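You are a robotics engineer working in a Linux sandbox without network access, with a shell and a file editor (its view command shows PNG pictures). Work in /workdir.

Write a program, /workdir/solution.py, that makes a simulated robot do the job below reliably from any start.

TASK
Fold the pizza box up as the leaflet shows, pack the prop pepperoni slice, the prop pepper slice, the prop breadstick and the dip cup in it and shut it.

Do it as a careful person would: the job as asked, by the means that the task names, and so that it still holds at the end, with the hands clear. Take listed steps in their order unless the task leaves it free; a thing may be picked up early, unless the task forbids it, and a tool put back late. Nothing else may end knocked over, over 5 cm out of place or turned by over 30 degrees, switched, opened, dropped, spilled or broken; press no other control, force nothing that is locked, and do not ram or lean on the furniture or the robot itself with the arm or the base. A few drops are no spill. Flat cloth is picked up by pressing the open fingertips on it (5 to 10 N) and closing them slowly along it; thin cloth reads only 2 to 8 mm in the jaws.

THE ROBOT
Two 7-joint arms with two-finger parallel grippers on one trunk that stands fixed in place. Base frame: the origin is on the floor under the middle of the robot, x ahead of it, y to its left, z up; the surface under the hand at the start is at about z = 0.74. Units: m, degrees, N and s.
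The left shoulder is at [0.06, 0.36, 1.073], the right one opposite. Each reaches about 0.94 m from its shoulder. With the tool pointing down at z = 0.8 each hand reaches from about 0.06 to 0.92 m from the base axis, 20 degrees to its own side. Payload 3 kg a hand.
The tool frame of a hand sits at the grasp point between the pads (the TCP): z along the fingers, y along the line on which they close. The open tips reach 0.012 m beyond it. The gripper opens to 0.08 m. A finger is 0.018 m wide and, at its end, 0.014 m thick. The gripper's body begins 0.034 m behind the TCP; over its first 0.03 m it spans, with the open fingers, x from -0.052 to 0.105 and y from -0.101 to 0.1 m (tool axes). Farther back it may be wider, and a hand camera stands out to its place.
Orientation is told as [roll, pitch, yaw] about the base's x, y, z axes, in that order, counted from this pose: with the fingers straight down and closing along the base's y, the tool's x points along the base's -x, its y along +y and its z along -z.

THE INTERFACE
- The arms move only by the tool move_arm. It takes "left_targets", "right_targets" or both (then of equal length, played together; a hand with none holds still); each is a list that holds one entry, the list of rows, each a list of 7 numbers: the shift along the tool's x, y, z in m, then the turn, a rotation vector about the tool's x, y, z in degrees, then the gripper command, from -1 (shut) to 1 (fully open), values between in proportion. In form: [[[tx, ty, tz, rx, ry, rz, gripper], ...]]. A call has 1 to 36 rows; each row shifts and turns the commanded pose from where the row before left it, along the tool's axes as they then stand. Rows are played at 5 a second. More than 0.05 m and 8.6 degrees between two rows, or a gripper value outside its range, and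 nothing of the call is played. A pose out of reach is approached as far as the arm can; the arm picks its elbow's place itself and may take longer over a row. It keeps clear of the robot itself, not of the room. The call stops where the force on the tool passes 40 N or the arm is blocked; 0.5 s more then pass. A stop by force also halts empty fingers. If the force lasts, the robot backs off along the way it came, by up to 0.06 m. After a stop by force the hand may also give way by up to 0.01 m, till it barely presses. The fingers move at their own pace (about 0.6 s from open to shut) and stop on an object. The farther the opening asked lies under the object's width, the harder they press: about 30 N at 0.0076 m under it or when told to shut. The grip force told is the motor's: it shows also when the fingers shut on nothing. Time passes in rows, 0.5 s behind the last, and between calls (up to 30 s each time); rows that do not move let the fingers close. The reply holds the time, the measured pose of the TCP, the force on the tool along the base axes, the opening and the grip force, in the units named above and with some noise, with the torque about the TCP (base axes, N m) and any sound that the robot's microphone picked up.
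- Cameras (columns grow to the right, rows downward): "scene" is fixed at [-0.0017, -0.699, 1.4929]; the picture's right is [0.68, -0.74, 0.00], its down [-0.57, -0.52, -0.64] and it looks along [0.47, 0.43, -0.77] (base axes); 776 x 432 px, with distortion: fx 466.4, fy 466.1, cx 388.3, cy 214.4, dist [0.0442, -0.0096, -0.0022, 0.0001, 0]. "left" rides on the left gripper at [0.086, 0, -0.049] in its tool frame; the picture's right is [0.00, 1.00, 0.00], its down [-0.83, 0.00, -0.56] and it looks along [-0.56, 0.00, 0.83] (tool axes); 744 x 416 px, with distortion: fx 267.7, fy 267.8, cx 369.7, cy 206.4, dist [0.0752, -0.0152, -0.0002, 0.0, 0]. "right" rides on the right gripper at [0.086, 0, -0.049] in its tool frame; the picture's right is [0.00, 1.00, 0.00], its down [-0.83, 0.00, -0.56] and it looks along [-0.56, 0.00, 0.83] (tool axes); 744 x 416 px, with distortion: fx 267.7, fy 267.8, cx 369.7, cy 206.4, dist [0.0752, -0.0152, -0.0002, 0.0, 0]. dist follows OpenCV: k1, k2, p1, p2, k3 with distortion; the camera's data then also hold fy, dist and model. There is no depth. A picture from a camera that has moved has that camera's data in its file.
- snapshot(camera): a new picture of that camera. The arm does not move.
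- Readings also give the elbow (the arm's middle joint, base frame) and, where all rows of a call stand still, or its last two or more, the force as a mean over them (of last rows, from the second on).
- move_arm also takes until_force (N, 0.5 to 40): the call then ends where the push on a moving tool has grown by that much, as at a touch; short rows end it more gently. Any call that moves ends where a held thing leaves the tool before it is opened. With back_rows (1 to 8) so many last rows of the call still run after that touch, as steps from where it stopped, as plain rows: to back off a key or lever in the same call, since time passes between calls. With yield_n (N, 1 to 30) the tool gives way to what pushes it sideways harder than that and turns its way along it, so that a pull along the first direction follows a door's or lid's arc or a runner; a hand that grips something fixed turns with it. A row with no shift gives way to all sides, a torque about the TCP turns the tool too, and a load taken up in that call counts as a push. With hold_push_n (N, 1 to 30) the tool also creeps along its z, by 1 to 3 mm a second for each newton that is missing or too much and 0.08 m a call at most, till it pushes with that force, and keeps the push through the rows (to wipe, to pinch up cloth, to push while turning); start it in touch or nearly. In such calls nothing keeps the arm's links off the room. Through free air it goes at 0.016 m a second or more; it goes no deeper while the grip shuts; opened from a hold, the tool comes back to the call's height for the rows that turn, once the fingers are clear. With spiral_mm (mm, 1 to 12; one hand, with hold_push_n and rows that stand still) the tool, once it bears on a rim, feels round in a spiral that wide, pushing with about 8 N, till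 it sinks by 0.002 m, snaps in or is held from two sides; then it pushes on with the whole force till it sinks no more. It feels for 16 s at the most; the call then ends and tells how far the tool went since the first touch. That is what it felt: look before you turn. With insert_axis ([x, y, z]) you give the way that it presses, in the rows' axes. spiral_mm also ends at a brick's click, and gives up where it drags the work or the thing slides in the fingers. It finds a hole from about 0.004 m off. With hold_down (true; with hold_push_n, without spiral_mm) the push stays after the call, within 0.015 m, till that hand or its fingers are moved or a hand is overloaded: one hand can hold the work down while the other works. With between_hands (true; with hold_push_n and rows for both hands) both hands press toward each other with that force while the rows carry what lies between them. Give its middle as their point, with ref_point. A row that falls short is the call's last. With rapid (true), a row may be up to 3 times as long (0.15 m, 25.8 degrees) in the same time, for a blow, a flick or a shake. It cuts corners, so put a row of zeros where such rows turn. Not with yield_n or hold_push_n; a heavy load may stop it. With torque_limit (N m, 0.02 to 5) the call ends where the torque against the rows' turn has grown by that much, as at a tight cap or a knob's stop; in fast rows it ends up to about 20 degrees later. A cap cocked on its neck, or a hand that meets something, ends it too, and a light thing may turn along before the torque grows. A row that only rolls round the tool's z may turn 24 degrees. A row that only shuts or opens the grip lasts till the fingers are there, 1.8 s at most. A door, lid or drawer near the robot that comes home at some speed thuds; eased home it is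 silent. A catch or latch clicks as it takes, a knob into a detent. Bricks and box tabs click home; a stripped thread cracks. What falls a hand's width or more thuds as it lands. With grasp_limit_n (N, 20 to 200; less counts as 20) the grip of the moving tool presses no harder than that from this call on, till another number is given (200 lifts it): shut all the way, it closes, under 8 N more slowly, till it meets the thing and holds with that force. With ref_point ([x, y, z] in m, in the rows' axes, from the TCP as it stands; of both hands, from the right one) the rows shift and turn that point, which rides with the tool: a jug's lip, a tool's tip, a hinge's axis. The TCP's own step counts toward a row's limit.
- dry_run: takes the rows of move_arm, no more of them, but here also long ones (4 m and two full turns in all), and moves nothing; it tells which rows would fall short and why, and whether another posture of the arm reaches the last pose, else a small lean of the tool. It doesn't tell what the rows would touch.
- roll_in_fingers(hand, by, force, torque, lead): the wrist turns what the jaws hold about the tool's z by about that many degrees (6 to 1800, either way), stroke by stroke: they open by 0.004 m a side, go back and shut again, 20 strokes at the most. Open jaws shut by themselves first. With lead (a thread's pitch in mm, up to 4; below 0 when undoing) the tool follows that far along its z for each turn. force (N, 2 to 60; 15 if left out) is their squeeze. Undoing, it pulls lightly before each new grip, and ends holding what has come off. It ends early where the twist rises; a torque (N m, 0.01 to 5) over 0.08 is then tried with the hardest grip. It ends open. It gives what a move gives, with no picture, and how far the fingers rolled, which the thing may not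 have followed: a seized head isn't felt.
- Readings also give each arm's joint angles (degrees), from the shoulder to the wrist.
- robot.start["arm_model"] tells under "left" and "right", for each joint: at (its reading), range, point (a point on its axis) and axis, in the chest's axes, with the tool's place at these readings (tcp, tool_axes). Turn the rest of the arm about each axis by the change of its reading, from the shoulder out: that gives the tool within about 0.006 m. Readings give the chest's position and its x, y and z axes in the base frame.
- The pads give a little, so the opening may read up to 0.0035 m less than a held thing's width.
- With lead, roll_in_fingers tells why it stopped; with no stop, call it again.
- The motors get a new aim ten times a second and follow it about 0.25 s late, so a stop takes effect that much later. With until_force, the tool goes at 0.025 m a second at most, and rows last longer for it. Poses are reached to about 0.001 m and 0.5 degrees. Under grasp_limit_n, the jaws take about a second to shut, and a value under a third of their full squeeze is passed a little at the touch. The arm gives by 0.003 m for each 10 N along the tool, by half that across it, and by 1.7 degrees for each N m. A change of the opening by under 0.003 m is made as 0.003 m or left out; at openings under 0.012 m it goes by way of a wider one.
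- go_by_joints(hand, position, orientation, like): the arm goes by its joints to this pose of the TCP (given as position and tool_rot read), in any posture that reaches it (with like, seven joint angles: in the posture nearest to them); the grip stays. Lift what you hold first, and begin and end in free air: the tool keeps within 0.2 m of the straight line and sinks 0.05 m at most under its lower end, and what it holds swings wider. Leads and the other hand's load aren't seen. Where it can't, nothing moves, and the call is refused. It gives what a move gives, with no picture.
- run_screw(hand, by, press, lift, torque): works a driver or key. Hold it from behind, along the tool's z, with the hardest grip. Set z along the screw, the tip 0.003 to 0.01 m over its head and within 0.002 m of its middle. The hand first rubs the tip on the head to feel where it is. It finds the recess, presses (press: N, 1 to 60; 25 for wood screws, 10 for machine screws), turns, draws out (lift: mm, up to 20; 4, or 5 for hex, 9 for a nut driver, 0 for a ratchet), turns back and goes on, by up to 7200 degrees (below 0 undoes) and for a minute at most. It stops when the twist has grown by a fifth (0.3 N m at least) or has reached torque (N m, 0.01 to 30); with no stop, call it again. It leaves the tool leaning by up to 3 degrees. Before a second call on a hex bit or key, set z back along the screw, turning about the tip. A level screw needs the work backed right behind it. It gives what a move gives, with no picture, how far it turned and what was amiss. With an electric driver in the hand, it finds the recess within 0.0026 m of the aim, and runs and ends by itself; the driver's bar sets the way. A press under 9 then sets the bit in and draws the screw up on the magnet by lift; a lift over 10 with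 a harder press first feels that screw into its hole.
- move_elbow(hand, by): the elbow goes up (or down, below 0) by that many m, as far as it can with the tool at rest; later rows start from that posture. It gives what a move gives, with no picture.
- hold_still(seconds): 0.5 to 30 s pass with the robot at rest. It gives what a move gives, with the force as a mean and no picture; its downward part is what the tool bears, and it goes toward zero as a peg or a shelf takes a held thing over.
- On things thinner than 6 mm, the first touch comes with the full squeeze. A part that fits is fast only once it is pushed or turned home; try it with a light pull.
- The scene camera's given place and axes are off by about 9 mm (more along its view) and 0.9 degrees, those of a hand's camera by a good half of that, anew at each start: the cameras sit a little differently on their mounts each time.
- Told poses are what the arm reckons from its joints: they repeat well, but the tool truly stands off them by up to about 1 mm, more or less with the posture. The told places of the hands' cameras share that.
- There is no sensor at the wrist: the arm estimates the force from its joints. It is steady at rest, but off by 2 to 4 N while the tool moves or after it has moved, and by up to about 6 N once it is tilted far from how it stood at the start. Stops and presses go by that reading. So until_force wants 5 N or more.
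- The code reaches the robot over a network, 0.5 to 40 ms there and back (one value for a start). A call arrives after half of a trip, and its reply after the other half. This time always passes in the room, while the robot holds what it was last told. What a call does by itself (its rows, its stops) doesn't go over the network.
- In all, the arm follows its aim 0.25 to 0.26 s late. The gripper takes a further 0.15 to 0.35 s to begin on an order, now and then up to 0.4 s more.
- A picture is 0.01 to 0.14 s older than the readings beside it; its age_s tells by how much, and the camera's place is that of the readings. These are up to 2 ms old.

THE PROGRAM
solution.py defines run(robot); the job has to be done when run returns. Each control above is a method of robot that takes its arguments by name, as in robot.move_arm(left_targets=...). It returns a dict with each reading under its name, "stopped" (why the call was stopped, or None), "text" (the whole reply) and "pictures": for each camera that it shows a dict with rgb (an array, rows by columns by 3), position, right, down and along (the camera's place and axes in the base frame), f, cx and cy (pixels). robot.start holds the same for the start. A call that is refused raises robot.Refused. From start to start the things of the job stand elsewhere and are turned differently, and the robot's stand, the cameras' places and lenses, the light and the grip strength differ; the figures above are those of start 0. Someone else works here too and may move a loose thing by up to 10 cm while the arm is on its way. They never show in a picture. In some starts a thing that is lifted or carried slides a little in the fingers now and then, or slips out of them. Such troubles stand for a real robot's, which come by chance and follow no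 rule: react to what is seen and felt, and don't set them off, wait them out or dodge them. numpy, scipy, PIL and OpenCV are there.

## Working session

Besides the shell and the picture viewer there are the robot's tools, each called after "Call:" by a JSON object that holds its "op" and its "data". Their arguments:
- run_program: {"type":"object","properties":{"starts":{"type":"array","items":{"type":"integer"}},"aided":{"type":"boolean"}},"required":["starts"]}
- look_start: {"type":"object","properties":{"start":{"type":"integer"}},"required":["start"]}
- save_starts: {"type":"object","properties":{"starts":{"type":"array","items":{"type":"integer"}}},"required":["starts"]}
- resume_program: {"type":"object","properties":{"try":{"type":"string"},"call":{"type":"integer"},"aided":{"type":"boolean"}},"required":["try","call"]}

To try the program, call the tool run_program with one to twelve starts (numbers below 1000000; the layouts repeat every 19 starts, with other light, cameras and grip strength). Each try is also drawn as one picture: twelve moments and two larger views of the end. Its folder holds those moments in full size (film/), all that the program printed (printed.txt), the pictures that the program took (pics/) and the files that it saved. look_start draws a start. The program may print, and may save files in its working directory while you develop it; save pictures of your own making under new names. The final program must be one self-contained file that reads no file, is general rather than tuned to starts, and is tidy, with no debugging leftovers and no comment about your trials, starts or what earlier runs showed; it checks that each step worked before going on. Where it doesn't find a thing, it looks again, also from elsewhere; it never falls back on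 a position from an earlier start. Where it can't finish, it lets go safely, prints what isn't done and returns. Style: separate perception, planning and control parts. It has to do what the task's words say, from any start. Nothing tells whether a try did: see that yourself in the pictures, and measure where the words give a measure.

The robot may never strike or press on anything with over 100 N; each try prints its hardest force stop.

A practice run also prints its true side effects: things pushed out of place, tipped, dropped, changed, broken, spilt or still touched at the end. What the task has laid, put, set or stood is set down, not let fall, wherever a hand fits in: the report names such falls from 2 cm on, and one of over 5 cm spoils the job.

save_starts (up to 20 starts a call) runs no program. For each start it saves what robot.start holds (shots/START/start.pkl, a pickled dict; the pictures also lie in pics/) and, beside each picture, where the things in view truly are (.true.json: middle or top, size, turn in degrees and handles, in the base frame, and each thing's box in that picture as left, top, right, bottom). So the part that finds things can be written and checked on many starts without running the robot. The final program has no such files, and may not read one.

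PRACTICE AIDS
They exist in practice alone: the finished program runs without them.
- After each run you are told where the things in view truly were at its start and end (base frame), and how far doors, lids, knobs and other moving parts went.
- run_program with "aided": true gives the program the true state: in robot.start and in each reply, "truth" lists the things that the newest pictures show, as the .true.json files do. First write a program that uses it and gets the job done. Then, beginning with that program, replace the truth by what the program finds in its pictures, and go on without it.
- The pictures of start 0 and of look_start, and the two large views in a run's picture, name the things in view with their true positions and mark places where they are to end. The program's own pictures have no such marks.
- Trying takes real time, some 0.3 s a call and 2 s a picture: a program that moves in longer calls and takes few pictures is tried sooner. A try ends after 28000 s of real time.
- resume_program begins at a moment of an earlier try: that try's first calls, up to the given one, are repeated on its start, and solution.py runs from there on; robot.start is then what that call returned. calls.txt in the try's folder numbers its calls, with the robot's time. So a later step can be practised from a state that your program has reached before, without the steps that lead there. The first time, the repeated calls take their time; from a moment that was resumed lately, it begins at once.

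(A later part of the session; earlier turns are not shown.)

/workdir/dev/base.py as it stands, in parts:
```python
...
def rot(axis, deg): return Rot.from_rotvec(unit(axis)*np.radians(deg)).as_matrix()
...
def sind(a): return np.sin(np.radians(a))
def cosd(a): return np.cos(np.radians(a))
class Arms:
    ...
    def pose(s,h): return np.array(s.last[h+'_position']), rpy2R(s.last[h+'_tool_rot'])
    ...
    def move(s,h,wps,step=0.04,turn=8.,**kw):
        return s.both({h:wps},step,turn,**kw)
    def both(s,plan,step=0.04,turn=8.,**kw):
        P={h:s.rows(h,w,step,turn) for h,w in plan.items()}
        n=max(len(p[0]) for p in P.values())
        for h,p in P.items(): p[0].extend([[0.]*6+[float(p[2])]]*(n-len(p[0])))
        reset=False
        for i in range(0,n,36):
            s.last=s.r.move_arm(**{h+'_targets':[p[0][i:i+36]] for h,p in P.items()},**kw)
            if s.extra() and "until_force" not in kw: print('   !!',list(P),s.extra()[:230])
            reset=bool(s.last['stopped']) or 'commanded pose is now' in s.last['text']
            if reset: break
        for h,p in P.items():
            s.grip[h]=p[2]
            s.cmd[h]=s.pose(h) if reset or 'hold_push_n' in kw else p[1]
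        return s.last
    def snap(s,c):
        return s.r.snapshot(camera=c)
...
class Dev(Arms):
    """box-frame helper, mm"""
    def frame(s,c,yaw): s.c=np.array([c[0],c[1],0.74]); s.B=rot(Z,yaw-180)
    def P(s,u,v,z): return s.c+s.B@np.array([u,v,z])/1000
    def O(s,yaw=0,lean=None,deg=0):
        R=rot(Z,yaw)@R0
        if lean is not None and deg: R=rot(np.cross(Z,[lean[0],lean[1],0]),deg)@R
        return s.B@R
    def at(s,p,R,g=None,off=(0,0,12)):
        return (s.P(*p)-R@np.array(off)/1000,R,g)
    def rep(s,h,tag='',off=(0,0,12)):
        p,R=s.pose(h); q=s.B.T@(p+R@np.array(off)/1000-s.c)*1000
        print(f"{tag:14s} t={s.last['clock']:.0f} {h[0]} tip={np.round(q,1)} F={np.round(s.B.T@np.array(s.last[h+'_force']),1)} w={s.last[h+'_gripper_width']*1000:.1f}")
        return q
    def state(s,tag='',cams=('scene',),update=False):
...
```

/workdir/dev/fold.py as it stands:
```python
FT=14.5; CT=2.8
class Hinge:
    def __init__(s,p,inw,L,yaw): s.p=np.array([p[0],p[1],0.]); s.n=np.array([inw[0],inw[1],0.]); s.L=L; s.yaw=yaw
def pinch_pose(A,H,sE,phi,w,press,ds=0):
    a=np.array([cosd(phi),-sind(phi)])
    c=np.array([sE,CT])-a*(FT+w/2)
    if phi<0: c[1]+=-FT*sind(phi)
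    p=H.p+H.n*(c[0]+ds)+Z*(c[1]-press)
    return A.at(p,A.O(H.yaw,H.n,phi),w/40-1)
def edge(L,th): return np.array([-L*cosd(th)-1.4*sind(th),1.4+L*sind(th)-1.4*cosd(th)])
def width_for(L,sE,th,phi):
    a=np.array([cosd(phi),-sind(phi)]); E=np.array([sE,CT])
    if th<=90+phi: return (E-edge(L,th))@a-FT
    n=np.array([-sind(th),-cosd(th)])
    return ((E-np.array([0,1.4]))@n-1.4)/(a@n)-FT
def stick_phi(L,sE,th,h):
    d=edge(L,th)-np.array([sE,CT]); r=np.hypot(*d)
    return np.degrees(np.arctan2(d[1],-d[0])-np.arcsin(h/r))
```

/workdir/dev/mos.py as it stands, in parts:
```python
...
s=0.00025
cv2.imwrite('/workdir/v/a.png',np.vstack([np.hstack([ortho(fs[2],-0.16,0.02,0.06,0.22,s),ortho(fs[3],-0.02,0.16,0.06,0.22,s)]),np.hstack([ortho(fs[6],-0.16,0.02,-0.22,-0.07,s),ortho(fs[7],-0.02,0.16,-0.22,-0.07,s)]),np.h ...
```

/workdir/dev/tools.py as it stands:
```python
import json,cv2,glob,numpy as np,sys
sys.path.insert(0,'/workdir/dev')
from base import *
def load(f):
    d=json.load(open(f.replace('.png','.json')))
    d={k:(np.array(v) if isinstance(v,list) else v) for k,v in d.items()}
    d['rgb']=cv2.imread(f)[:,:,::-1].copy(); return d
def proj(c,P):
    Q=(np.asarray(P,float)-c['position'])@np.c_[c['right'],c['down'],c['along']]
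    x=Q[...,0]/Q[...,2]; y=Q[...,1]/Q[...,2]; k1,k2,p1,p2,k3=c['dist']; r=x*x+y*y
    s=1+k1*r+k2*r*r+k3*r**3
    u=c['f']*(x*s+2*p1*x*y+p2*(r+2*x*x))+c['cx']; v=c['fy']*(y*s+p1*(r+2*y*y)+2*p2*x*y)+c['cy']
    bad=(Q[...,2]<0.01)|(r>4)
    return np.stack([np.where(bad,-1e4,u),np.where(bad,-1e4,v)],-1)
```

```bash
cd /workdir; cat > dev/e1.py <<'E'
def run(robot):
    A=Dev(robot); A.state()
    Rl=A.O(-179,(1,0),15); Rr=A.O(90)
    A.move('right',[A.at((-220,-90,200),Rr,1)])
    A.move('left',[A.at((55,150,200),A.O(-90),1),A.at((55,30,150),Rl,1),A.at((55,30,10),Rl)])
    A.move('left',[(None,None)]*12,hold_push_n=25,hold_down=True); A.rep('left','hold')
    A.state(quiet=True); V=-40; e=-142.5
    for face,lean,zs,ds in [('pad',2.5,(0,1.0,1.8),(1.5,3,5,7)),('back',2,(0.5,1.2),(2,4,6)),('back',10,(2.5,5),(2,4,6))]:
        Rr=A.O(90,(-1,0),lean); s=np.sign((A.B.T@Rr[:,1])[0])
        off=(0,-s*40,12) if face=='pad' else (0,s*14.5,12)
        A.move('right',[A.at((e-8,V,25),Rr,1 if face=='pad' else -1,off=off),(None,None),(None,None)])
        for z in zs:
            line=f'{face} {lean} z{z}: '
            for d in ds:
                A.move('right',[A.at((e-6,V,12),Rr,off=off),A.at((e-6,V,z+1),Rr,off=off),A.at((e-4,V,z),Rr,off=off),A.at((e,V,z),Rr,off=off),A.at((e+d,V,z),Rr,off=off),(None,None),
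                   A.at((e+d,V,z+3),Rr,off=off),A.at((e+d+0.5,V,z+8),Rr,off=off)])
                F=A.B.T@np.array(A.last['right_force']); a=A.state(quiet=True).get('right side',np.nan)
                line+=f' d{d}: th={a:.1f} Fu={F[0]:.0f} |'
                A.move('right',[A.at((e-6,V,z+9),Rr,off=off)])
            print(line)
E
cat dev/base.py dev/fold.py dev/e1.py > solution.py
```

```text
(no output)
```

Call:
{"op": "run_program", "data": {"starts": [4], "aided": true}}

```text
start 4: the program ran to its end; ended at 85 s after 80 calls; force stops 3, the hardest at 40 N; side effects: pizza is still touched; picture: runs/019_start4/film.png
truly, at the start (base frame, m): pizza box middle [0.577, -0.093, 0.741], turned 178.0 degrees; prop pepperoni slice middle [0.571, 0.389, 0.751], turned 32.0 degrees; pizza box inside top [0.577, -0.095, 0.743], turned 178.0 degrees; prop pepper slice middle [0.692, 0.187, 0.751], turned -151.0 degrees; prop breadstick middle [0.502, 0.203, 0.751], turned -101.0 degrees; dip cup middle [0.365, 0.243, 0.753], turned 131.0 degrees; pizza box right side middle [0.46, -0.09, 0.741], turned to 0.0 degrees (shut 90.0, open 0.0); pizza box right back ear middle [0.457, -0.211, 0.741], turned to 0.0 degrees (shut 90.0, open 0.0); pizza box back wall middle [0.574, -0.215, 0.741], turned to -0.0 degrees (shut 90.0, open 0.0); pizza box right front ear middle [0.463, 0.033, 0.741], turned to -0.0 degrees (shut 90.0, open 0.0); pizza box front wall middle [0.58, 0.029, 0.741], turned to -0.0 degrees (shut 90.0, open 0.0); pizza box right lid wing middle [0.463, -0.333, 0.741], turned to 0.0 degrees (shut 90.0, open 0.0); pizza box left side middle [0.694, -0.096, 0.741], turned to 0.0 degrees (shut 90.0, open 0.0); pizza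 box lid middle [0.57, -0.332, 0.741], turned to 0.0 degrees (shut 90.0, open 0.0); pizza box left back ear middle [0.691, -0.218, 0.741], turned to 0.0 degrees (shut 90.0, open 0.0); pizza box wall top middle [0.581, 0.058, 0.741], turned to -0.0 degrees (shut 90.0, open 0.0)
truly, at the end (base frame, m): pizza box middle [0.582, -0.096, 0.742], turned 180.0 degrees; prop pepperoni slice middle [0.571, 0.389, 0.751], turned 32.0 degrees; pizza box inside top [0.582, -0.098, 0.743], turned 180.0 degrees; prop pepper slice middle [0.692, 0.187, 0.751], turned -151.0 degrees; prop breadstick middle [0.502, 0.203, 0.751], turned -101.0 degrees; dip cup middle [0.365, 0.243, 0.753], turned 131.0 degrees; pizza box right side middle [0.465, -0.096, 0.742], turned to 0.1 degrees (shut 90.0, open 0.0); pizza box left side middle [0.699, -0.097, 0.742], turned to 0.1 degrees (shut 90.0, open 0.0); pizza box right back ear middle [0.465, -0.218, 0.742], turned to 0.1 degrees (shut 90.0, open 0.0); pizza box front wall middle [0.582, 0.026, 0.742], turned to 0.0 degrees (shut 90.0, open 0.0); pizza box left front ear middle [0.699, 0.026, 0.742], turned to 0.0 degrees (shut 90.0, open 0.0); pizza box wall top middle [0.582, 0.055, 0.742], turned to -0.0 degrees (shut 90.0, open 0.0); pizza box inner wall middle [0.582, 0.083, 0.742], turned to -0.0 degrees (shut 90.0, open 0.0); pizza box back wall middle [0.582, -0.219, 0.742], turned to -0.0 degrees (shut 90.0, open 0.0); pizza box left back ear middle [0.699, -0.218, 0.742], turned to 0.0 degrees (shut 90.0, open 0.0); pizza box right front ear middle [0.465, 0.026, 0.742], turned to 0.1 degrees (shut 90.0, open 0.0)
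truly, parts that move: pizza box right side turns from 90 (shut) to 0 (open) degrees: 0 at the start, 0 to 8 on the way, 0.1 at the end; pizza box right back ear turns from 90 (shut) to 0 (open) degrees: 0 at the start, 0 to 0.1 on the way, 0.1 at the end; pizza box back wall turns from 90 (shut) to 0 (open) degrees: -0 at the start, -0 to -0 on the way, -0 at the end; pizza box right front ear turns from 90 (shut) to 0 (open) degrees: -0 at the start, -0 to 0.1 on the way, 0.1 at the end; pizza box front wall turns from 90 (shut) to 0 (open) degrees: -0 at the start, -0 to -0 on the way, 0 at the end; pizza box right lid wing turns from 90 (shut) to 0 (open) degrees: 0 at the start, 0 to 0 on the way, -0 at the end; pizza box left side turns from 90 (shut) to 0 (open) degrees: 0 at the start, 0 to 0.1 on the way, 0.1 at the end; pizza box lid turns from 90 (shut) to 0 (open) degrees: 0 at the start, 0 to 0 on the way, 0 at the end
   [] 
hold           t=12 l tip=[54.8 29.1  5.8] F=[-3.6  5.5 26. ] w=79.7
pad 2.5 z0:  d1.5: th=0.5 Fu=-0 | d3: th=7.2 Fu=-4 | d5: th=6.7 Fu=-9 | d7: th=6.6 Fu=-10 |
pad 2.5 z1.0:  d1.5: th=0.8 Fu=-0 | d3: th=7.7 Fu=-6 | d5: th=7.3 Fu=-11 | d7: th=6.5 Fu=-14 |
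pad 2.5 z1.8:  d1.5: th=0.7 Fu=-1 | d3: th=7.9 Fu=-8 | d5: th=8.0 Fu=-11 | d7: th=6.9 Fu=-15 |
back 2 z0.5:  d2: th=6.1 Fu=-3 | d4: th=6.2 Fu=-7 | d6: th=5.8 Fu=-9 |
back 2 z1.2:  d2: th=7.0 Fu=-3 | d4: th=6.9 Fu=-7 | d6: th=6.4 Fu=-9 |
   !! ['right'] stopped in row 6 (right hand): the force on the tool passed its limit at 40 N (the readings are from after the stop); the commanded pose is now the measured one
   !! ['right'] stopped in row 4 (right hand): the force on the tool passed its limit at 40 N (the readings are from after the stop); the commanded pose is now the measured one
   !! ['right'] stopped in row 6 (right hand): the force on the tool passed its limit at 40 N (the readings are from after the stop); the commanded pose is now the measured one
back 10 z2.5:  d2: th=0.1 Fu=3 | d4: th=0.1 Fu=-0 | d6: th=0.1 Fu=-1 |
back 10 z5:  d2: th=0.1 Fu=1 | d4: th=0.1 Fu=0 | d6: th=0.1 Fu=-0 |
```

```bash
cd /workdir
cat > dev/tab.py <<'E'
from tools import *
import pickle
half=[(0,201),(34,201),(36,205),(65,205),(67,201),(85,201),(88,152),(131,152),(141,132),(142.7,95),(142.7,-95),(141,-132),(131,-152),(88,-152),(110,-165),(129,-200),(129,-308),(88,-327),(82,-331),(71,-374),(0,-374)]
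OUTL=np.array(half+[(-u,v) for u,v in half[::-1]])
tiles=[]; r=0.004
for i in range(19):
    s=pickle.load(open(f'/workdir/shots/{i}/start.pkl','rb'))
    th={}
    for f in glob.glob(f'/workdir/shots/{i}/pics/*.true.json'):
        for t in json.load(open(f))['things']: th[t['name']]=t
    xs=np.arange(1.1,0.15,-r); ys=np.arange(0.6,-0.9,-r)
    Yg,Xg=np.meshgrid(ys,xs); P=np.stack([Xg,Yg,0*Xg+0.74],-1)
    c=s['pictures']['scene']; m=proj(c,P).astype(np.float32)
    im=cv2.remap(c['rgb'][:,:,::-1].copy(),m[...,0],m[...,1],cv2.INTER_LINEAR)
    px=lambda Q:np.int32(np.c_[(0.6-Q[:,1])/r,(1.1-Q[:,0])/r])
    b=th['pizza box']; cv2.polylines(im,[px(OUTL/1000@rot(Z,b['yaw']-180)[:2,:2].T+b['centre'][:2])],True,(0,0,255),1)
    cv2.polylines(im,[px(OUTL/1000+[0.5,-0.12])],True,(0,255,0),1)
    for n,t in th.items():
        if n.startswith(('prop','dip','leaf')):
            a,bb=np.array(t['size'][:2])/2
            cv2.polylines(im,[px(np.array([[a,bb],[a,-bb],[-a,-bb],[-a,bb]])@rot(Z,t['yaw'])[:2,:2].T+t['centre'][:2])],True,(0,255,255),1)
    cv2.putText(im,str(i),(5,20),0,0.7,(0,0,255),2)
    tiles.append(im)
tiles.append(0*tiles[0])
cv2.imwrite('/workdir/v/a.png',np.vstack([np.hstack(tiles[j:j+4]) for j in range(0,20,4)]))
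E
cd dev; python tab.py
```

```text
(no output)
```

View /workdir/v/a.png

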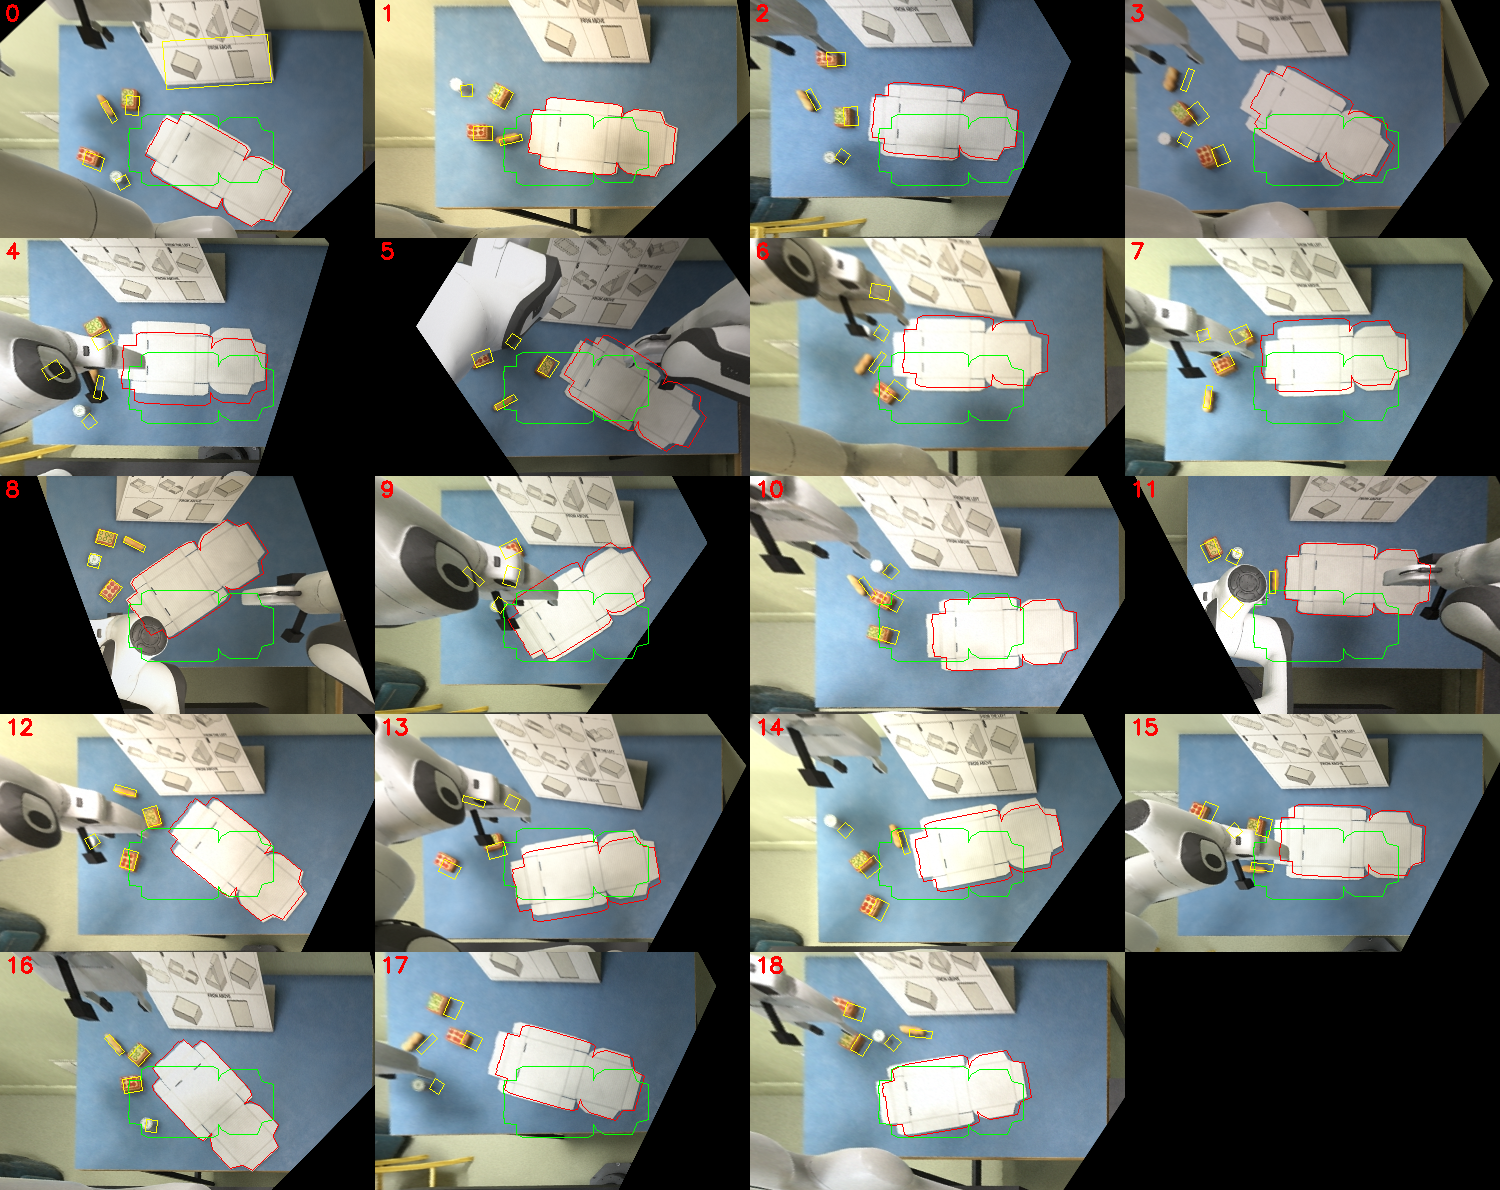

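```bash
cd /workdir
cat > dev/fold.py <<'E'
FT=14.5; CT=2.8
YAW={'left':-90,'right':90}
def wait(A,t): A.last=A.r.hold_still(seconds=t)
def park(A,h,z=170):
    p,R=A.cmd[h]; up=p.copy(); up[2]=max(p[2],0.74+0.13)
    A.move(h,[(up,R),A.at((-40,270 if h=='left' else -400,z),A.O(YAW[h]))],step=0.045)
def hold(A,h,u,v,yaw=None,lean=None,deg=0,w=0,depth=9,hi=130):
    R=A.O(YAW[h] if yaw is None else yaw,lean,deg); z=CT+(FT+w/2)*sind(deg)
    A.move(h,[A.at((u,v,hi),R,w/40-1),A.at((u,v,z+10),R)],step=0.045)
    A.move(h,[A.at((u,v,z),R),A.at((u,v,z-depth),R)],step=0.005); A.rep(h,'hold')
def fold(A,h,hp,n,L,peak,yaw,dwell=10,r=None,lean_end=1,bite=4.5,start=0,trace=False):
    n=np.array([n[0],n[1],0.]); hp=np.array([hp[0],hp[1],0.]); r=r or L-13
    def K(s,z,lean=1):
        R=A.O(yaw,-n,lean); sg=np.sign((A.B.T@R[:,1])@n)
        return A.at(hp+n*s+Z*z,R,-1,off=(0,sg*FT,12))
    def face(th,rad): return (-rad*cosd(th)-1.4*sind(th),1.4+rad*sind(th)-1.4*cosd(th))
    A.move(h,[K(-L-9,130),K(-L-9,10)],step=0.045)
    wps=[K(-L-8,3),K(-L-7,0.3),K(-L-1,0.3),K(-L+bite,0.3),K(-L+bite,0.3)]
    for th in (3,8,15,22,30,38,45):
        wps.append(K(-(L-bite)*cosd(th),0.3+(L-bite*0.7)*sind(th)))
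    A.move(h,wps)
    if trace: A.rep(h,'45'); A.state('45',update=False)
    wps=[K(-L*0.57,L*0.55),K(-L*0.4,L*0.57),K(-L*0.2,r-4)]
    ths=np.linspace(95,peak,6)
    for i,th in enumerate(ths): wps.append(K(*face(th,r),1+(lean_end-1)*(i+1)/6))
    A.move(h,wps); wait(A,dwell); A.rep(h,'peak'); A.state('peak',update=False)
    A.move(h,[K(*face(th,r)) for th in ths[-2::-2]]+[K(-L*0.3,r),K(-L*0.5,r+10),K(-L*0.5,130)],step=0.045)
def ear(A,h,su,sv,peak,side=82,z=14,r=40,dwell=10):
    yaw=-su*sv*(180-peak); R=A.O(yaw); Rb=A.B.T@R
    H=np.array([su*(91.5+(z+10)/np.tan(np.radians(side))),sv*93.,0])
    def C(psi,gap=0):
        e=np.array([-su*sind(psi),sv*cosd(psi),0]); n=np.array([su*cosd(psi),sv*sind(psi),0])
        sup=abs(n@Rb[:,0])*9+abs(n@Rb[:,1])*FT
        return H+e*r+n*(1.4+sup+gap)+Z*z
    A.move(h,[A.at(C(0,18)+Z*116,R,-1),A.at(C(0,18),R)],step=0.045)
    A.move(h,[A.at(C(a),R) for a in np.linspace(0,peak,12)]); wait(A,dwell); A.state('peak',update=False)
    A.move(h,[A.at(C(a),R) for a in (peak-20,peak-40,90,75)]+[A.at(C(75)+Z*116,R)],step=0.045)
def carry(A,h,su,v,c,yaw,side=82):
    R=A.O(YAW[h]); g=(su*(91.5+2),v,26)
    A.move(h,[A.at((su*97,v,130),R,0),A.at((su*97,v,26),R),A.at(g,R,-1),(None,None),(None,None),(None,None)],step=0.045); A.rep(h,'grip')
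    A.frame(c,yaw); R=A.O(YAW[h])
    A.move(h,[A.at(g,R)],step=0.02,turn=3)
    A.move(h,[(None,None,-0.2),(None,None),(None,None),A.at((g[0],v,130),R)],step=0.045)
E
cat > dev/e1.py <<'E'
def run(robot):
    A=Dev(robot); A.state()
    park(A,'right')
    hold(A,'left',-47,70,w=60)
    fold(A,'right',(91.5,-55),(-1,0),51.2,141,90,trace=True)
    park(A,'left'); A.state('far')
    carry(A,'right',1,-55,(0.5,-0.11),180); park(A,'right'); A.state('carried')
    hold(A,'right',62,-70,lean=(-1,0),deg=12)
    fold(A,'left',(-91.5,60),(1,0),51.2,141,-90,trace=True)
    park(A,'left'); park(A,'right'); A.state('near')
    hold(A,'right',0,-240,w=60,depth=7)
    for su in (1,-1):
        ear(A,'left',su,1,150); A.state('ear')
    park(A,'right'); hold(A,'left',0,178,w=60,depth=7)
    for su in (1,-1):
        ear(A,'right',su,-1,150); A.state('ear')
    park(A,'right'); park(A,'left'); A.state('ears'); A.snap('left'); wait(A,0.5)
E
cat dev/base.py dev/fold.py dev/e1.py > solution.py
```

```text
(no output)
```

Call:
{"op": "run_program", "data": {"starts": [4], "aided": true}}

```text
start 4: the program ran to its end; ended at 167 s after 64 calls; force stops 1, the hardest at 40 N; side effects: none; picture: runs/020_start4/film.png
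truly, at the start (base frame, m): pizza box middle [0.577, -0.093, 0.741], turned 178.0 degrees; prop pepperoni slice middle [0.571, 0.389, 0.751], turned 32.0 degrees; pizza box inside top [0.577, -0.095, 0.743], turned 178.0 degrees; prop pepper slice middle [0.692, 0.187, 0.751], turned -151.0 degrees; prop breadstick middle [0.502, 0.203, 0.751], turned -101.0 degrees; dip cup middle [0.365, 0.243, 0.753], turned 131.0 degrees; pizza box right side middle [0.46, -0.09, 0.741], turned to 0.0 degrees (shut 90.0, open 0.0); pizza box right back ear middle [0.457, -0.211, 0.741], turned to 0.0 degrees (shut 90.0, open 0.0); pizza box back wall middle [0.574, -0.215, 0.741], turned to -0.0 degrees (shut 90.0, open 0.0); pizza box right front ear middle [0.463, 0.033, 0.741], turned to -0.0 degrees (shut 90.0, open 0.0); pizza box front wall middle [0.58, 0.029, 0.741], turned to -0.0 degrees (shut 90.0, open 0.0); pizza box right lid wing middle [0.463, -0.333, 0.741], turned to 0.0 degrees (shut 90.0, open 0.0); pizza box left side middle [0.694, -0.096, 0.741], turned to 0.0 degrees (shut 90.0, open 0.0); pizza box lid middle [0.57, -0.332, 0.741], turned to 0.0 degrees (shut 90.0, open 0.0); pizza box left back ear middle [0.691, -0.218, 0.741], turned to 0.0 degrees (shut 90.0, open 0.0); pizza box wall top middle [0.581, 0.058, 0.741], turned to -0.0 degrees (shut 90.0, open 0.0)
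truly, at the end (base frame, m): pizza box middle [0.574, -0.093, 0.742], turned 178.0 degrees; prop pepperoni slice middle [0.571, 0.389, 0.751], turned 32.0 degrees; pizza box inside top [0.573, -0.095, 0.743], turned 178.0 degrees; prop pepper slice middle [0.692, 0.187, 0.751], turned -151.0 degrees; prop breadstick middle [0.502, 0.203, 0.751], turned -101.0 degrees; dip cup middle [0.365, 0.243, 0.753], turned 131.0 degrees; pizza box lid flap middle [0.561, -0.445, 0.742], turned to 0.1 degrees (shut 90.0, open 0.0); pizza box inner wall middle [0.58, 0.086, 0.742], turned to -0.0 degrees (shut 90.0, open 0.0); pizza box wall top middle [0.579, 0.058, 0.742], turned to -0.0 degrees (shut 90.0, open 0.0); pizza box front wall middle [0.578, 0.029, 0.742], turned to 0.0 degrees (shut 90.0, open 0.0); pizza box lid middle [0.565, -0.332, 0.741], turned to 0.0 degrees (shut 90.0, open 0.0); pizza box right lid wing middle [0.458, -0.332, 0.742], turned to 0.1 degrees (shut 90.0, open 0.0); pizza box right front ear middle [0.461, 0.033, 0.742], turned to 0.0 degrees (shut 90.0, open 0.0); pizza box left lid wing middle [0.672, -0.34, 0.742], turned to 0.1 degrees (shut 90.0, open 0.0); pizza box left front ear middle [0.695, 0.025, 0.742], turned to 0.0 degrees (shut 90.0, open 0.0); pizza box back wall middle [0.569, -0.215, 0.742], turned to -0.0 degrees (shut 90.0, open 0.0)
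truly, parts that move: pizza box right side turns from 90 (shut) to 0 (open) degrees: 0 at the start, 0 to 0.1 on the way, 0.1 at the end; pizza box right back ear turns from 90 (shut) to 0 (open) degrees: 0 at the start, 0 to 0 on the way, 0 at the end; pizza box back wall turns from 90 (shut) to 0 (open) degrees: -0 at the start, -0.1 to 0.1 on the way, -0 at the end; pizza box right front ear turns from 90 (shut) to 0 (open) degrees: -0 at the start, -0 to -0 on the way, 0 at the end; pizza box front wall turns from 90 (shut) to 0 (open) degrees: -0 at the start, -0 to -0 on the way, 0 at the end; pizza box right lid wing turns from 90 (shut) to 0 (open) degrees: 0 at the start, 0 to 0.1 on the way, 0.1 at the end; pizza box left side turns from 90 (shut) to 0 (open) degrees: 0 at the start, 0 to 1.3 on the way, 1.2 at the end; pizza box lid turns from 90 (shut) to 0 (open) degrees: 0 at the start, -0.1 to 0 on the way, 0 at the end
   [] 
hold           t=9 l tip=[-45.9  70.1   3.5] F=[-7.4  6.5 25.2] w=60.2
   !! ['right'] stopped in row 12 (right hand): the force on the tool passed its limit at 40 N (the readings are from after the stop); the commanded pose is now the measured one
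45             t=15 r tip=[138.9 -55.6  34.1] F=[ 0.4 -0.7  0.4] w=0.0
   [45]  | moved -3.5 -0.7 -0.4
peak           t=28 r tip=[ 76.7 -56.   26.4] F=[ 0.1  0.  -0.1] w=0.0
   [peak]  | moved -3.4 -0.8 -0.4
   [far]  | moved -3.4 -0.7 -0.4
grip           t=35 r tip=[ 93.7 -55.6  26.1] F=[ 0.1 -0.8  0.1] w=0.0
   [carried]  | moved 73.5 16.7 -2.1
hold           t=47 r tip=[ 62.7 -70.4   3.8] F=[-3.6 -4.2 15.1] w=0.0
45             t=53 l tip=[-138.5   59.1   44. ] F=[-1.4 -0.9 -1.2] w=0.0
   [45]  | moved 0.8 0.5 0.1
peak           t=66 l tip=[-76.3  59.4  36. ] F=[-1.9  1.3  1.7] w=0.0
   [peak]  | moved 0.8 0.5 0.1
   [near]  | moved 0.0 0.1 0.0
hold           t=76 r tip=[   0.9 -240.3    2.6] F=[-2.4  0.7 16.9] w=59.5
   [peak]  | moved 0.2 0.1 -0.0
   [ear]  | moved 0.2 0.0 -0.0
   [peak]  | moved -0.1 -0.1 0.0
   [ear]  | moved 0.0 -0.1 0.0
hold           t=122 l tip=[  2.1 177.2   5.4] F=[-1.7 -0.3  2.9] w=60.5
   [peak]  | moved -0.1 0.2 0.0
   [ear]  | moved -0.1 0.2 0.0
   [peak]  | moved -0.1 -0.1 -0.1
   [ear]  | moved -0.0 -0.1 -0.0
   [ears]  | moved -0.0 -0.1 0.0
```

```bash
cd /workdir; head -9 runs/020_start4/calls.txt; ls runs/020_start4/film runs/020_start4/pics | head -24; python - <<'E'
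import cv2,glob
f=sorted(glob.glob('runs/020_start4/film/*'))
a=cv2.imread(f[1]); b=cv2.imread(sorted(glob.glob('runs/020_start4/pics/*scene.png'))[2]); print(a.shape)
import numpy as np
a=cv2.resize(a,(int(a.shape[1]*432/a.shape[0]),432))
cv2.imwrite('v/a.png',np.hstack([a,b]))
E
```

```text
1 0.1 s snapshot
2 3.2 s move_arm
3 7.5 s move_arm
4 8.8 s move_arm
5 11.9 s move_arm
6 14.9 s move_arm
7 14.9 s snapshot
8 17.8 s move_arm
9 28.3 s hold_still
runs/020_start4/film:
00_0s.png
01_15s.png
02_28s.png
03_42s.png
04_53s.png
05_73s.png
06_94s.png
07_112s.png
08_121s.png
09_139s.png
10_158s.png
11_167s.png

runs/020_start4/pics:
000_left.json
000_left.png
000_right.json
000_right.png
000_scene.json
000_scene.png
001_scene.json
001_scene.png
009_scene.json
(400, 640, 3)
```

View /workdir/v/a.png

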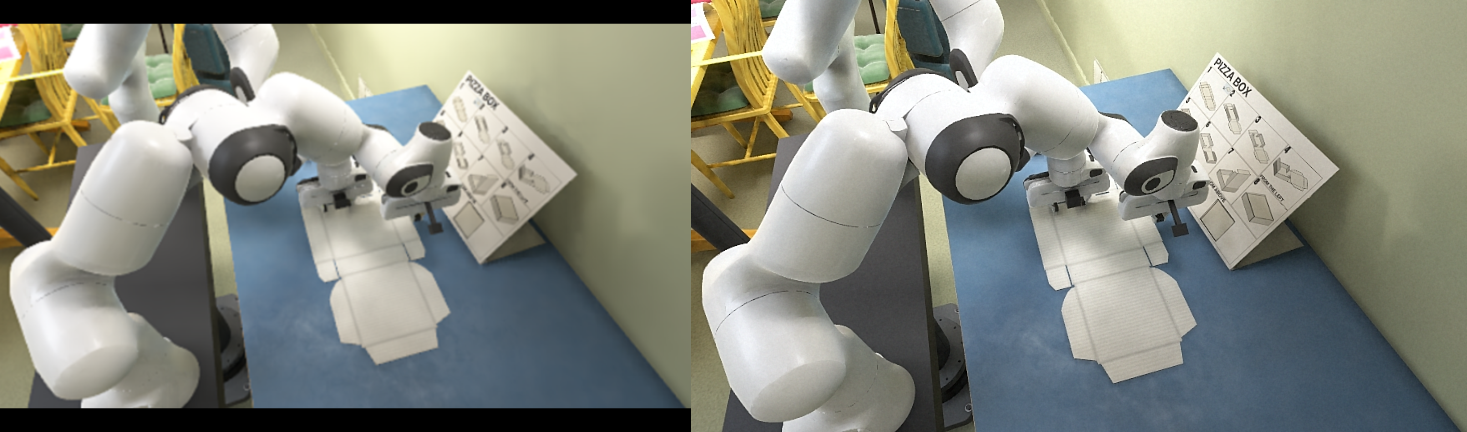

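```bash
cd /workdir; python - <<'E'
s=open('dev/base.py').read()
s=s.replace("""        for h,p in P.items():
            s.grip[h]=p[2]
""","""        if s.last['stopped']:
            for h in ('left','right'): s.cmd[h]=s.pose(h)
        for h,p in P.items():
            s.grip[h]=p[2]
""")
open('dev/base.py','w').write(s)
E
cp dev/e1.py dev/e_sides.py
cat > dev/e1.py <<'E'
def run(robot):
    A=Dev(robot); A.frame([0.577,-0.093],178.35); A.state(); h='right'
    print(A.th.get('leaflet'))
    hp=np.array([91.5,-55,0]); n=-X; L=51.2; bite=4.5
    def K(s,z,lean=1):
        R=A.O(90,-n,lean); sg=np.sign((A.B.T@R[:,1])@n)
        return A.at(hp+n*s+Z*z,R,-1,off=(0,sg*FT,12))
    A.rep(h,'start')
    wps=[K(-L-8,3),K(-L-7,0.3),K(-L-1,0.3),K(-L+bite,0.3)]+[K(-(L-bite)*cosd(th),0.3+(L-bite*0.7)*sind(th)) for th in (3,8,15,22,30,38,45)]
    for w in wps:
        A.move(h,[w]); A.rep(h,''); print('      ',A.last['right_joint angles'],A.last['right_tool_rot'],end=''); A.state(update=False)
E
cat dev/base.py dev/fold.py dev/e1.py > solution.py
```

```text
(no output)
```

Call:
{"op": "resume_program", "data": {"try": "020_start4", "call": 5, "aided": true}}

```text
start 4: the program ran to its end; ended at 21 s after 23 calls; force stops 2, the hardest at 40 N; side effects: pizza is still touched; picture: runs/021_start4/film.png
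truly, at the start (base frame, m): pizza box middle [0.577, -0.093, 0.741], turned 178.0 degrees; prop pepperoni slice middle [0.571, 0.389, 0.751], turned 32.0 degrees; pizza box inside top [0.577, -0.095, 0.743], turned 178.0 degrees; prop pepper slice middle [0.692, 0.187, 0.751], turned -151.0 degrees; prop breadstick middle [0.502, 0.203, 0.751], turned -101.0 degrees; dip cup middle [0.365, 0.243, 0.753], turned 131.0 degrees; pizza box right side middle [0.46, -0.09, 0.741], turned to 0.0 degrees (shut 90.0, open 0.0); pizza box right back ear middle [0.457, -0.211, 0.741], turned to 0.0 degrees (shut 90.0, open 0.0); pizza box back wall middle [0.574, -0.215, 0.741], turned to -0.0 degrees (shut 90.0, open 0.0); pizza box right front ear middle [0.463, 0.033, 0.741], turned to -0.0 degrees (shut 90.0, open 0.0); pizza box front wall middle [0.58, 0.029, 0.741], turned to -0.0 degrees (shut 90.0, open 0.0); pizza box right lid wing middle [0.463, -0.333, 0.741], turned to 0.0 degrees (shut 90.0, open 0.0); pizza box left side middle [0.694, -0.096, 0.741], turned to 0.0 degrees (shut 90.0, open 0.0); pizza box lid middle [0.57, -0.332, 0.741], turned to 0.0 degrees (shut 90.0, open 0.0); pizza box left back ear middle [0.691, -0.218, 0.741], turned to 0.0 degrees (shut 90.0, open 0.0); pizza box wall top middle [0.581, 0.058, 0.741], turned to -0.0 degrees (shut 90.0, open 0.0)
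truly, at the end (base frame, m): pizza box middle [0.574, -0.094, 0.742], turned 178.0 degrees; prop pepperoni slice middle [0.571, 0.389, 0.751], turned 32.0 degrees; pizza box inside top [0.574, -0.096, 0.743], turned 178.0 degrees; prop pepper slice middle [0.692, 0.187, 0.751], turned -151.0 degrees; prop breadstick middle [0.502, 0.203, 0.751], turned -101.0 degrees; pizza box front wall middle [0.577, 0.028, 0.742], turned to 0.0 degrees (shut 90.0, open 0.0); pizza box left side middle [0.691, -0.097, 0.742], turned to -0.0 degrees (shut 90.0, open 0.0); pizza box left back ear middle [0.687, -0.219, 0.742], turned to 0.0 degrees (shut 90.0, open 0.0); pizza box wall top middle [0.578, 0.057, 0.742], turned to -0.0 degrees (shut 90.0, open 0.0); pizza box right front ear middle [0.46, 0.032, 0.742], turned to 0.0 degrees (shut 90.0, open 0.0); pizza box right side middle [0.457, -0.091, 0.742], turned to 0.1 degrees (shut 90.0, open 0.0); pizza box inner wall middle [0.579, 0.085, 0.742], turned to -0.0 degrees (shut 90.0, open 0.0); pizza box back wall middle [0.57, -0.216, 0.742], turned to -0.0 degrees (shut 90.0, open 0.0); pizza box left front ear middle [0.694, 0.025, 0.742], turned to 0.0 degrees (shut 90.0, open 0.0); leaflet middle [0.907, -0.097, 0.873], turned -88.0 degrees; pizza box left lid wing middle [0.674, -0.34, 0.742], turned to -0.0 degrees (shut 90.0, open 0.0)
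truly, parts that move: pizza box right side turns from 90 (shut) to 0 (open) degrees: 0 at the start, 0 to 0.1 on the way, 0.1 at the end; pizza box right back ear turns from 90 (shut) to 0 (open) degrees: 0 at the start, 0 to 0 on the way, 0 at the end; pizza box back wall turns from 90 (shut) to 0 (open) degrees: -0 at the start, -0 to -0 on the way, -0 at the end; pizza box right front ear turns from 90 (shut) to 0 (open) degrees: -0 at the start, -0 to -0 on the way, 0 at the end; pizza box front wall turns from 90 (shut) to 0 (open) degrees: -0 at the start, -0 to -0 on the way, 0 at the end; pizza box right lid wing turns from 90 (shut) to 0 (open) degrees: 0 at the start, 0 to 0 on the way, 0 at the end; pizza box left side turns from 90 (shut) to 0 (open) degrees: 0 at the start, 0 to 0 on the way, -0 at the end; pizza box lid turns from 90 (shut) to 0 (open) degrees: 0 at the start, 0 to 0 on the way, 0 at the end
   []  | moved 0.8 -1.0 -0.0
{'name': 'leaflet', 'centre': [0.9, -0.098, 0.873], 'size': [0.42, 0.193, 0.265], 'yaw': -88.0, 'tilt': 0, 'foot_top_z': [0.74, 1.005]}
start          t=12 r tip=[165.5 -51.8  33.8] F=[-0.7  0.2  1.5] w=6.1
   !! ['right'] stopped in row 1 (right hand): the force on the tool passed its limit at 40 N (the readings are from after the stop); the commanded pose is now the measured one
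               t=13 r tip=[163.9 -55.9   4.1] F=[-0.2 -2.5  1.3] w=0.0
       [21.9, 54.6, -6.4, 82.8, 8.1, 44.0, -76.0] [1.0, -0.1, 88.3]   []  | moved 0.0 0.0 0.0
               t=14 r tip=[164.7 -54.9   0.7] F=[-2.8 -1.2  3.7] w=0.0
       [22.0, 55.0, -6.4, 82.8, 8.1, 43.2, -75.8] [0.6, -0.1, 88.2]   []  | moved 0.0 -0.2 0.0
               t=15 r tip=[158.4 -54.7   0. ] F=[ 0.1 -2.   1.3] w=0.0
       [22.2, 54.2, -6.3, 84.3, 8.1, 42.9, -75.8] [1.0, -0.1, 88.2]   []  | moved 0.0 -0.2 0.0
               t=15 r tip=[152.6 -54.7  -0.2] F=[-0.7 -0.8  0.4] w=0.0
       [22.3, 53.3, -6.2, 86.0, 8.1, 42.1, -75.8] [1.1, -0.1, 88.3]   []  | moved -4.0 -0.1 0.0
               t=16 r tip=[152.6 -54.4   2.5] F=[-0.7 -0.6  1. ] w=0.0
       [22.3, 53.0, -6.2, 86.1, 8.0, 42.3, -75.7] [1.1, -0.1, 88.3]   []  | moved -4.0 -0.1 0.0
               t=17 r tip=[152.7 -54.8   6.3] F=[-0.4 -0.2  0.4] w=0.0
       [22.3, 52.6, -6.2, 86.3, 8.0, 42.5, -75.7] [1.1, -0.1, 88.3]   []  | moved -4.0 -0.1 0.0
               t=18 r tip=[151.1 -54.4  12.5] F=[-0.   0.1  0. ] w=0.0
       [22.4, 51.6, -6.2, 87.1, 7.9, 42.7, -75.6] [1.1, -0.1, 88.3]   []  | moved -4.0 -0.1 0.0
               t=19 r tip=[149.6 -55.   17.7] F=[-1.   0.2 -0.2] w=0.0
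       [22.5, 50.7, -6.3, 87.8, 7.8, 42.9, -75.6] [1.1, -0.1, 88.2]   []  | moved -4.0 -0.1 0.0
               t=19 r tip=[146.4 -54.3  24.4] F=[-0.9 -0.2  0.4] w=0.0
       [22.7, 49.4, -6.3, 89.1, 7.7, 42.9, -75.4] [1.0, -0.1, 88.3]   []  | moved -4.0 -0.1 0.0
               t=20 r tip=[143.2 -54.7  29. ] F=[0.3 0.7 0.7] w=0.0
       [22.8, 48.4, -6.3, 90.2, 7.6, 42.8, -75.3] [1.1, -0.1, 88.3]   []  | moved -4.0 -0.1 0.0
               t=21 r tip=[139.5 -54.9  33.4] F=[0.2 0.1 0.1] w=0.0
       [22.9, 47.3, -6.3, 91.5, 7.5, 42.6, -75.2] [1.1, -0.1, 88.3]   []  | moved -4.0 -0.2 0.0
```

```bash
cd /workdir; cat > dev/e1.py <<'E'
def run(robot):
    A=Dev(robot); A.frame([0.5,-0.11],180); h='right'
    park(A,'left'); park(A,h); A.rep(h,'park')
    for step,g in ((0.045,-1),(0.045,1),(0.03,-1),(0.045,-1)):
        R=A.O(90); t=A.last['clock']
        A.move(h,[A.at((165,-55,150),R,g),A.at((165,-55,30),R)],step=step); A.rep(h,f'step {step} {A.last["clock"]-t:.1f}s')
        if step==0.045 and g==1: print(A.last['text'])
        wait(A,0.5); A.rep(h,'  later')
        park(A,h); A.rep(h,'park')
E
cat dev/base.py dev/fold.py dev/e1.py > solution.py
```

```text
(no output)
```

Call:
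{"op": "run_program", "data": {"starts": [4], "aided": true}}

```text
start 4: the program ran to its end; ended at 35 s after 14 calls; force stops 0; side effects: none; picture: runs/022_start4/film.png
truly, at the start (base frame, m): pizza box middle [0.577, -0.093, 0.741], turned 178.0 degrees; prop pepperoni slice middle [0.571, 0.389, 0.751], turned 32.0 degrees; pizza box inside top [0.577, -0.095, 0.743], turned 178.0 degrees; prop pepper slice middle [0.692, 0.187, 0.751], turned -151.0 degrees; prop breadstick middle [0.502, 0.203, 0.751], turned -101.0 degrees; dip cup middle [0.365, 0.243, 0.753], turned 131.0 degrees; pizza box right side middle [0.46, -0.09, 0.741], turned to 0.0 degrees (shut 90.0, open 0.0); pizza box right back ear middle [0.457, -0.211, 0.741], turned to 0.0 degrees (shut 90.0, open 0.0); pizza box back wall middle [0.574, -0.215, 0.741], turned to -0.0 degrees (shut 90.0, open 0.0); pizza box right front ear middle [0.463, 0.033, 0.741], turned to -0.0 degrees (shut 90.0, open 0.0); pizza box front wall middle [0.58, 0.029, 0.741], turned to -0.0 degrees (shut 90.0, open 0.0); pizza box right lid wing middle [0.463, -0.333, 0.741], turned to 0.0 degrees (shut 90.0, open 0.0); pizza box left side middle [0.694, -0.096, 0.741], turned to 0.0 degrees (shut 90.0, open 0.0); pizza box lid middle [0.57, -0.332, 0.741], turned to 0.0 degrees (shut 90.0, open 0.0); pizza box left back ear middle [0.691, -0.218, 0.741], turned to 0.0 degrees (shut 90.0, open 0.0); pizza box wall top middle [0.581, 0.058, 0.741], turned to -0.0 degrees (shut 90.0, open 0.0)
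truly, at the end (base frame, m): pizza box middle [0.577, -0.093, 0.741], turned 178.0 degrees; prop pepperoni slice middle [0.571, 0.389, 0.751], turned 32.0 degrees; pizza box inside top [0.577, -0.095, 0.743], turned 178.0 degrees; prop pepper slice middle [0.692, 0.187, 0.751], turned -151.0 degrees; prop breadstick middle [0.502, 0.203, 0.751], turned -101.0 degrees; dip cup middle [0.365, 0.243, 0.753], turned 131.0 degrees; pizza box right front ear middle [0.463, 0.033, 0.741], turned to -0.0 degrees (shut 90.0, open 0.0); pizza box lid flap middle [0.567, -0.444, 0.741], turned to 0.0 degrees (shut 90.0, open 0.0); pizza box inner wall middle [0.582, 0.087, 0.741], turned to 0.0 degrees (shut 90.0, open 0.0); pizza box wall top middle [0.581, 0.058, 0.741], turned to -0.0 degrees (shut 90.0, open 0.0); pizza box front wall middle [0.58, 0.029, 0.741], turned to -0.0 degrees (shut 90.0, open 0.0); pizza box right lid wing middle [0.463, -0.333, 0.741], turned to 0.0 degrees (shut 90.0, open 0.0); pizza box lid middle [0.57, -0.332, 0.741], turned to 0.0 degrees (shut 90.0, open 0.0); pizza box right side middle [0.46, -0.09, 0.741], turned to 0.0 degrees (shut 90.0, open 0.0); pizza box left front ear middle [0.697, 0.026, 0.741], turned to -0.0 degrees (shut 90.0, open 0.0); pizza box left lid wing middle [0.677, -0.338, 0.741], turned to 0.0 degrees (shut 90.0, open 0.0)
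truly, parts that move: pizza box right side turns from 90 (shut) to 0 (open) degrees: 0 at the start, 0 to 0 on the way, 0 at the end; pizza box right back ear turns from 90 (shut) to 0 (open) degrees: 0 at the start, 0 to 0 on the way, 0 at the end; pizza box back wall turns from 90 (shut) to 0 (open) degrees: -0 at the start, -0 to -0 on the way, -0 at the end; pizza box right front ear turns from 90 (shut) to 0 (open) degrees: -0 at the start, -0 to -0 on the way, -0 at the end; pizza box front wall turns from 90 (shut) to 0 (open) degrees: -0 at the start, -0 to -0 on the way, -0 at the end; pizza box right lid wing turns from 90 (shut) to 0 (open) degrees: 0 at the start, 0 to 0 on the way, 0 at the end; pizza box left side turns from 90 (shut) to 0 (open) degrees: 0 at the start, 0 to 0 on the way, 0 at the end; pizza box lid turns from 90 (shut) to 0 (open) degrees: 0 at the start, 0 to 0 on the way, 0 at the end
park           t=6 r tip=[ -41.1 -400.   169.3] F=[-1.1 -0.2  1.9] w=80.0
step 0.045 3.1s t=9 r tip=[165.  -55.   29.6] F=[-2.3 -0.5  1.2] w=0.0
  later        t=10 r tip=[164.7 -55.7  29.5] F=[-1.9 -0.9  1.6] w=0.0
park           t=13 r tip=[ -40.8 -400.3  169.7] F=[-0.4  0.1 -0.8] w=0.0
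step 0.045 3.1s t=16 r tip=[165.2 -54.4  30.3] F=[ 0.5  0.2 -0.2] w=80.0
clock: 16.4
left_position: [0.4603, 0.1599, 0.9222]
left_tool_rot: [0.2, 0.0, -89.8]
left_force: [-1.5, -0.3, 1.0]
left_torque: [-0.03, -0.1, -0.11]
left_gripper_width: 0.08
left_finger_force: 0.1
left_joint angles: [16.9, -2.7, 9.8, 146.9, 0.6, 35.6, -63.7]
left_elbow: [0.1189, 0.327, 1.392]
right_position: [0.6652, -0.1644, 0.7823]
right_tool_rot: [0.1, 0.1, 89.8]
right_force: [0.5, 0.2, -0.2]
right_torque: [-0.18, -0.09, -0.23]
right_gripper_width: 0.08
right_finger_force: 0.0
right_joint angles: [27.1, 40.4, -9.3, 106.1, 10.5, 34.5, -78.6]
right_elbow: [0.3038, -0.2499, 1.2608]
right joints allow a turn about the tool's z of: [220.0, -170.0]
chest position: [0.0, 0.0, 1.0731]
chest axes: [[1.0, 0.0, -0.0001], [0.0, 1.0, 0.0], [0.0001, 0.0, 1.0]]
  later        t=17 r tip=[165.2 -55.1  30. ] F=[-0.3  0.5 -0.5] w=80.0
park           t=20 r tip=[ -41.  -400.3  170.5] F=[-0.2  0.4  0.5] w=80.0
step 0.03 4.2s t=24 r tip=[164.1 -55.9  30.9] F=[-0.1  0.3  1.2] w=0.0
  later        t=26 r tip=[164.1 -55.6  30.6] F=[-0.2  0.1  1. ] w=0.0
park           t=29 r tip=[ -42.2 -400.5  170.9] F=[-0.2  0.1  0.5] w=0.0
step 0.045 3.1s t=32 r tip=[164.6 -55.9  31.6] F=[-0.6 -0.1  0.4] w=0.0
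  later        t=33 r tip=[164.3 -55.9  31.7] F=[-0.3  0.2  0.5] w=0.0
park           t=36 r tip=[ -41.8 -399.8  171.4] F=[-0.3  0.7  0. ] w=0.0
```

```bash
cd /workdir; cat > dev/e1.py <<'E'
def run(robot):
    print(robot.start['text'])
    A=Dev(robot); A.frame([0.577,-0.093],178.35); h='right'
    for i in range(3): wait(A,0.5); A.rep(h,'wait')
    A.snap('right'); A.snap('left')
E
cat dev/base.py dev/fold.py dev/e1.py > solution.py
```

```text
(no output)
```

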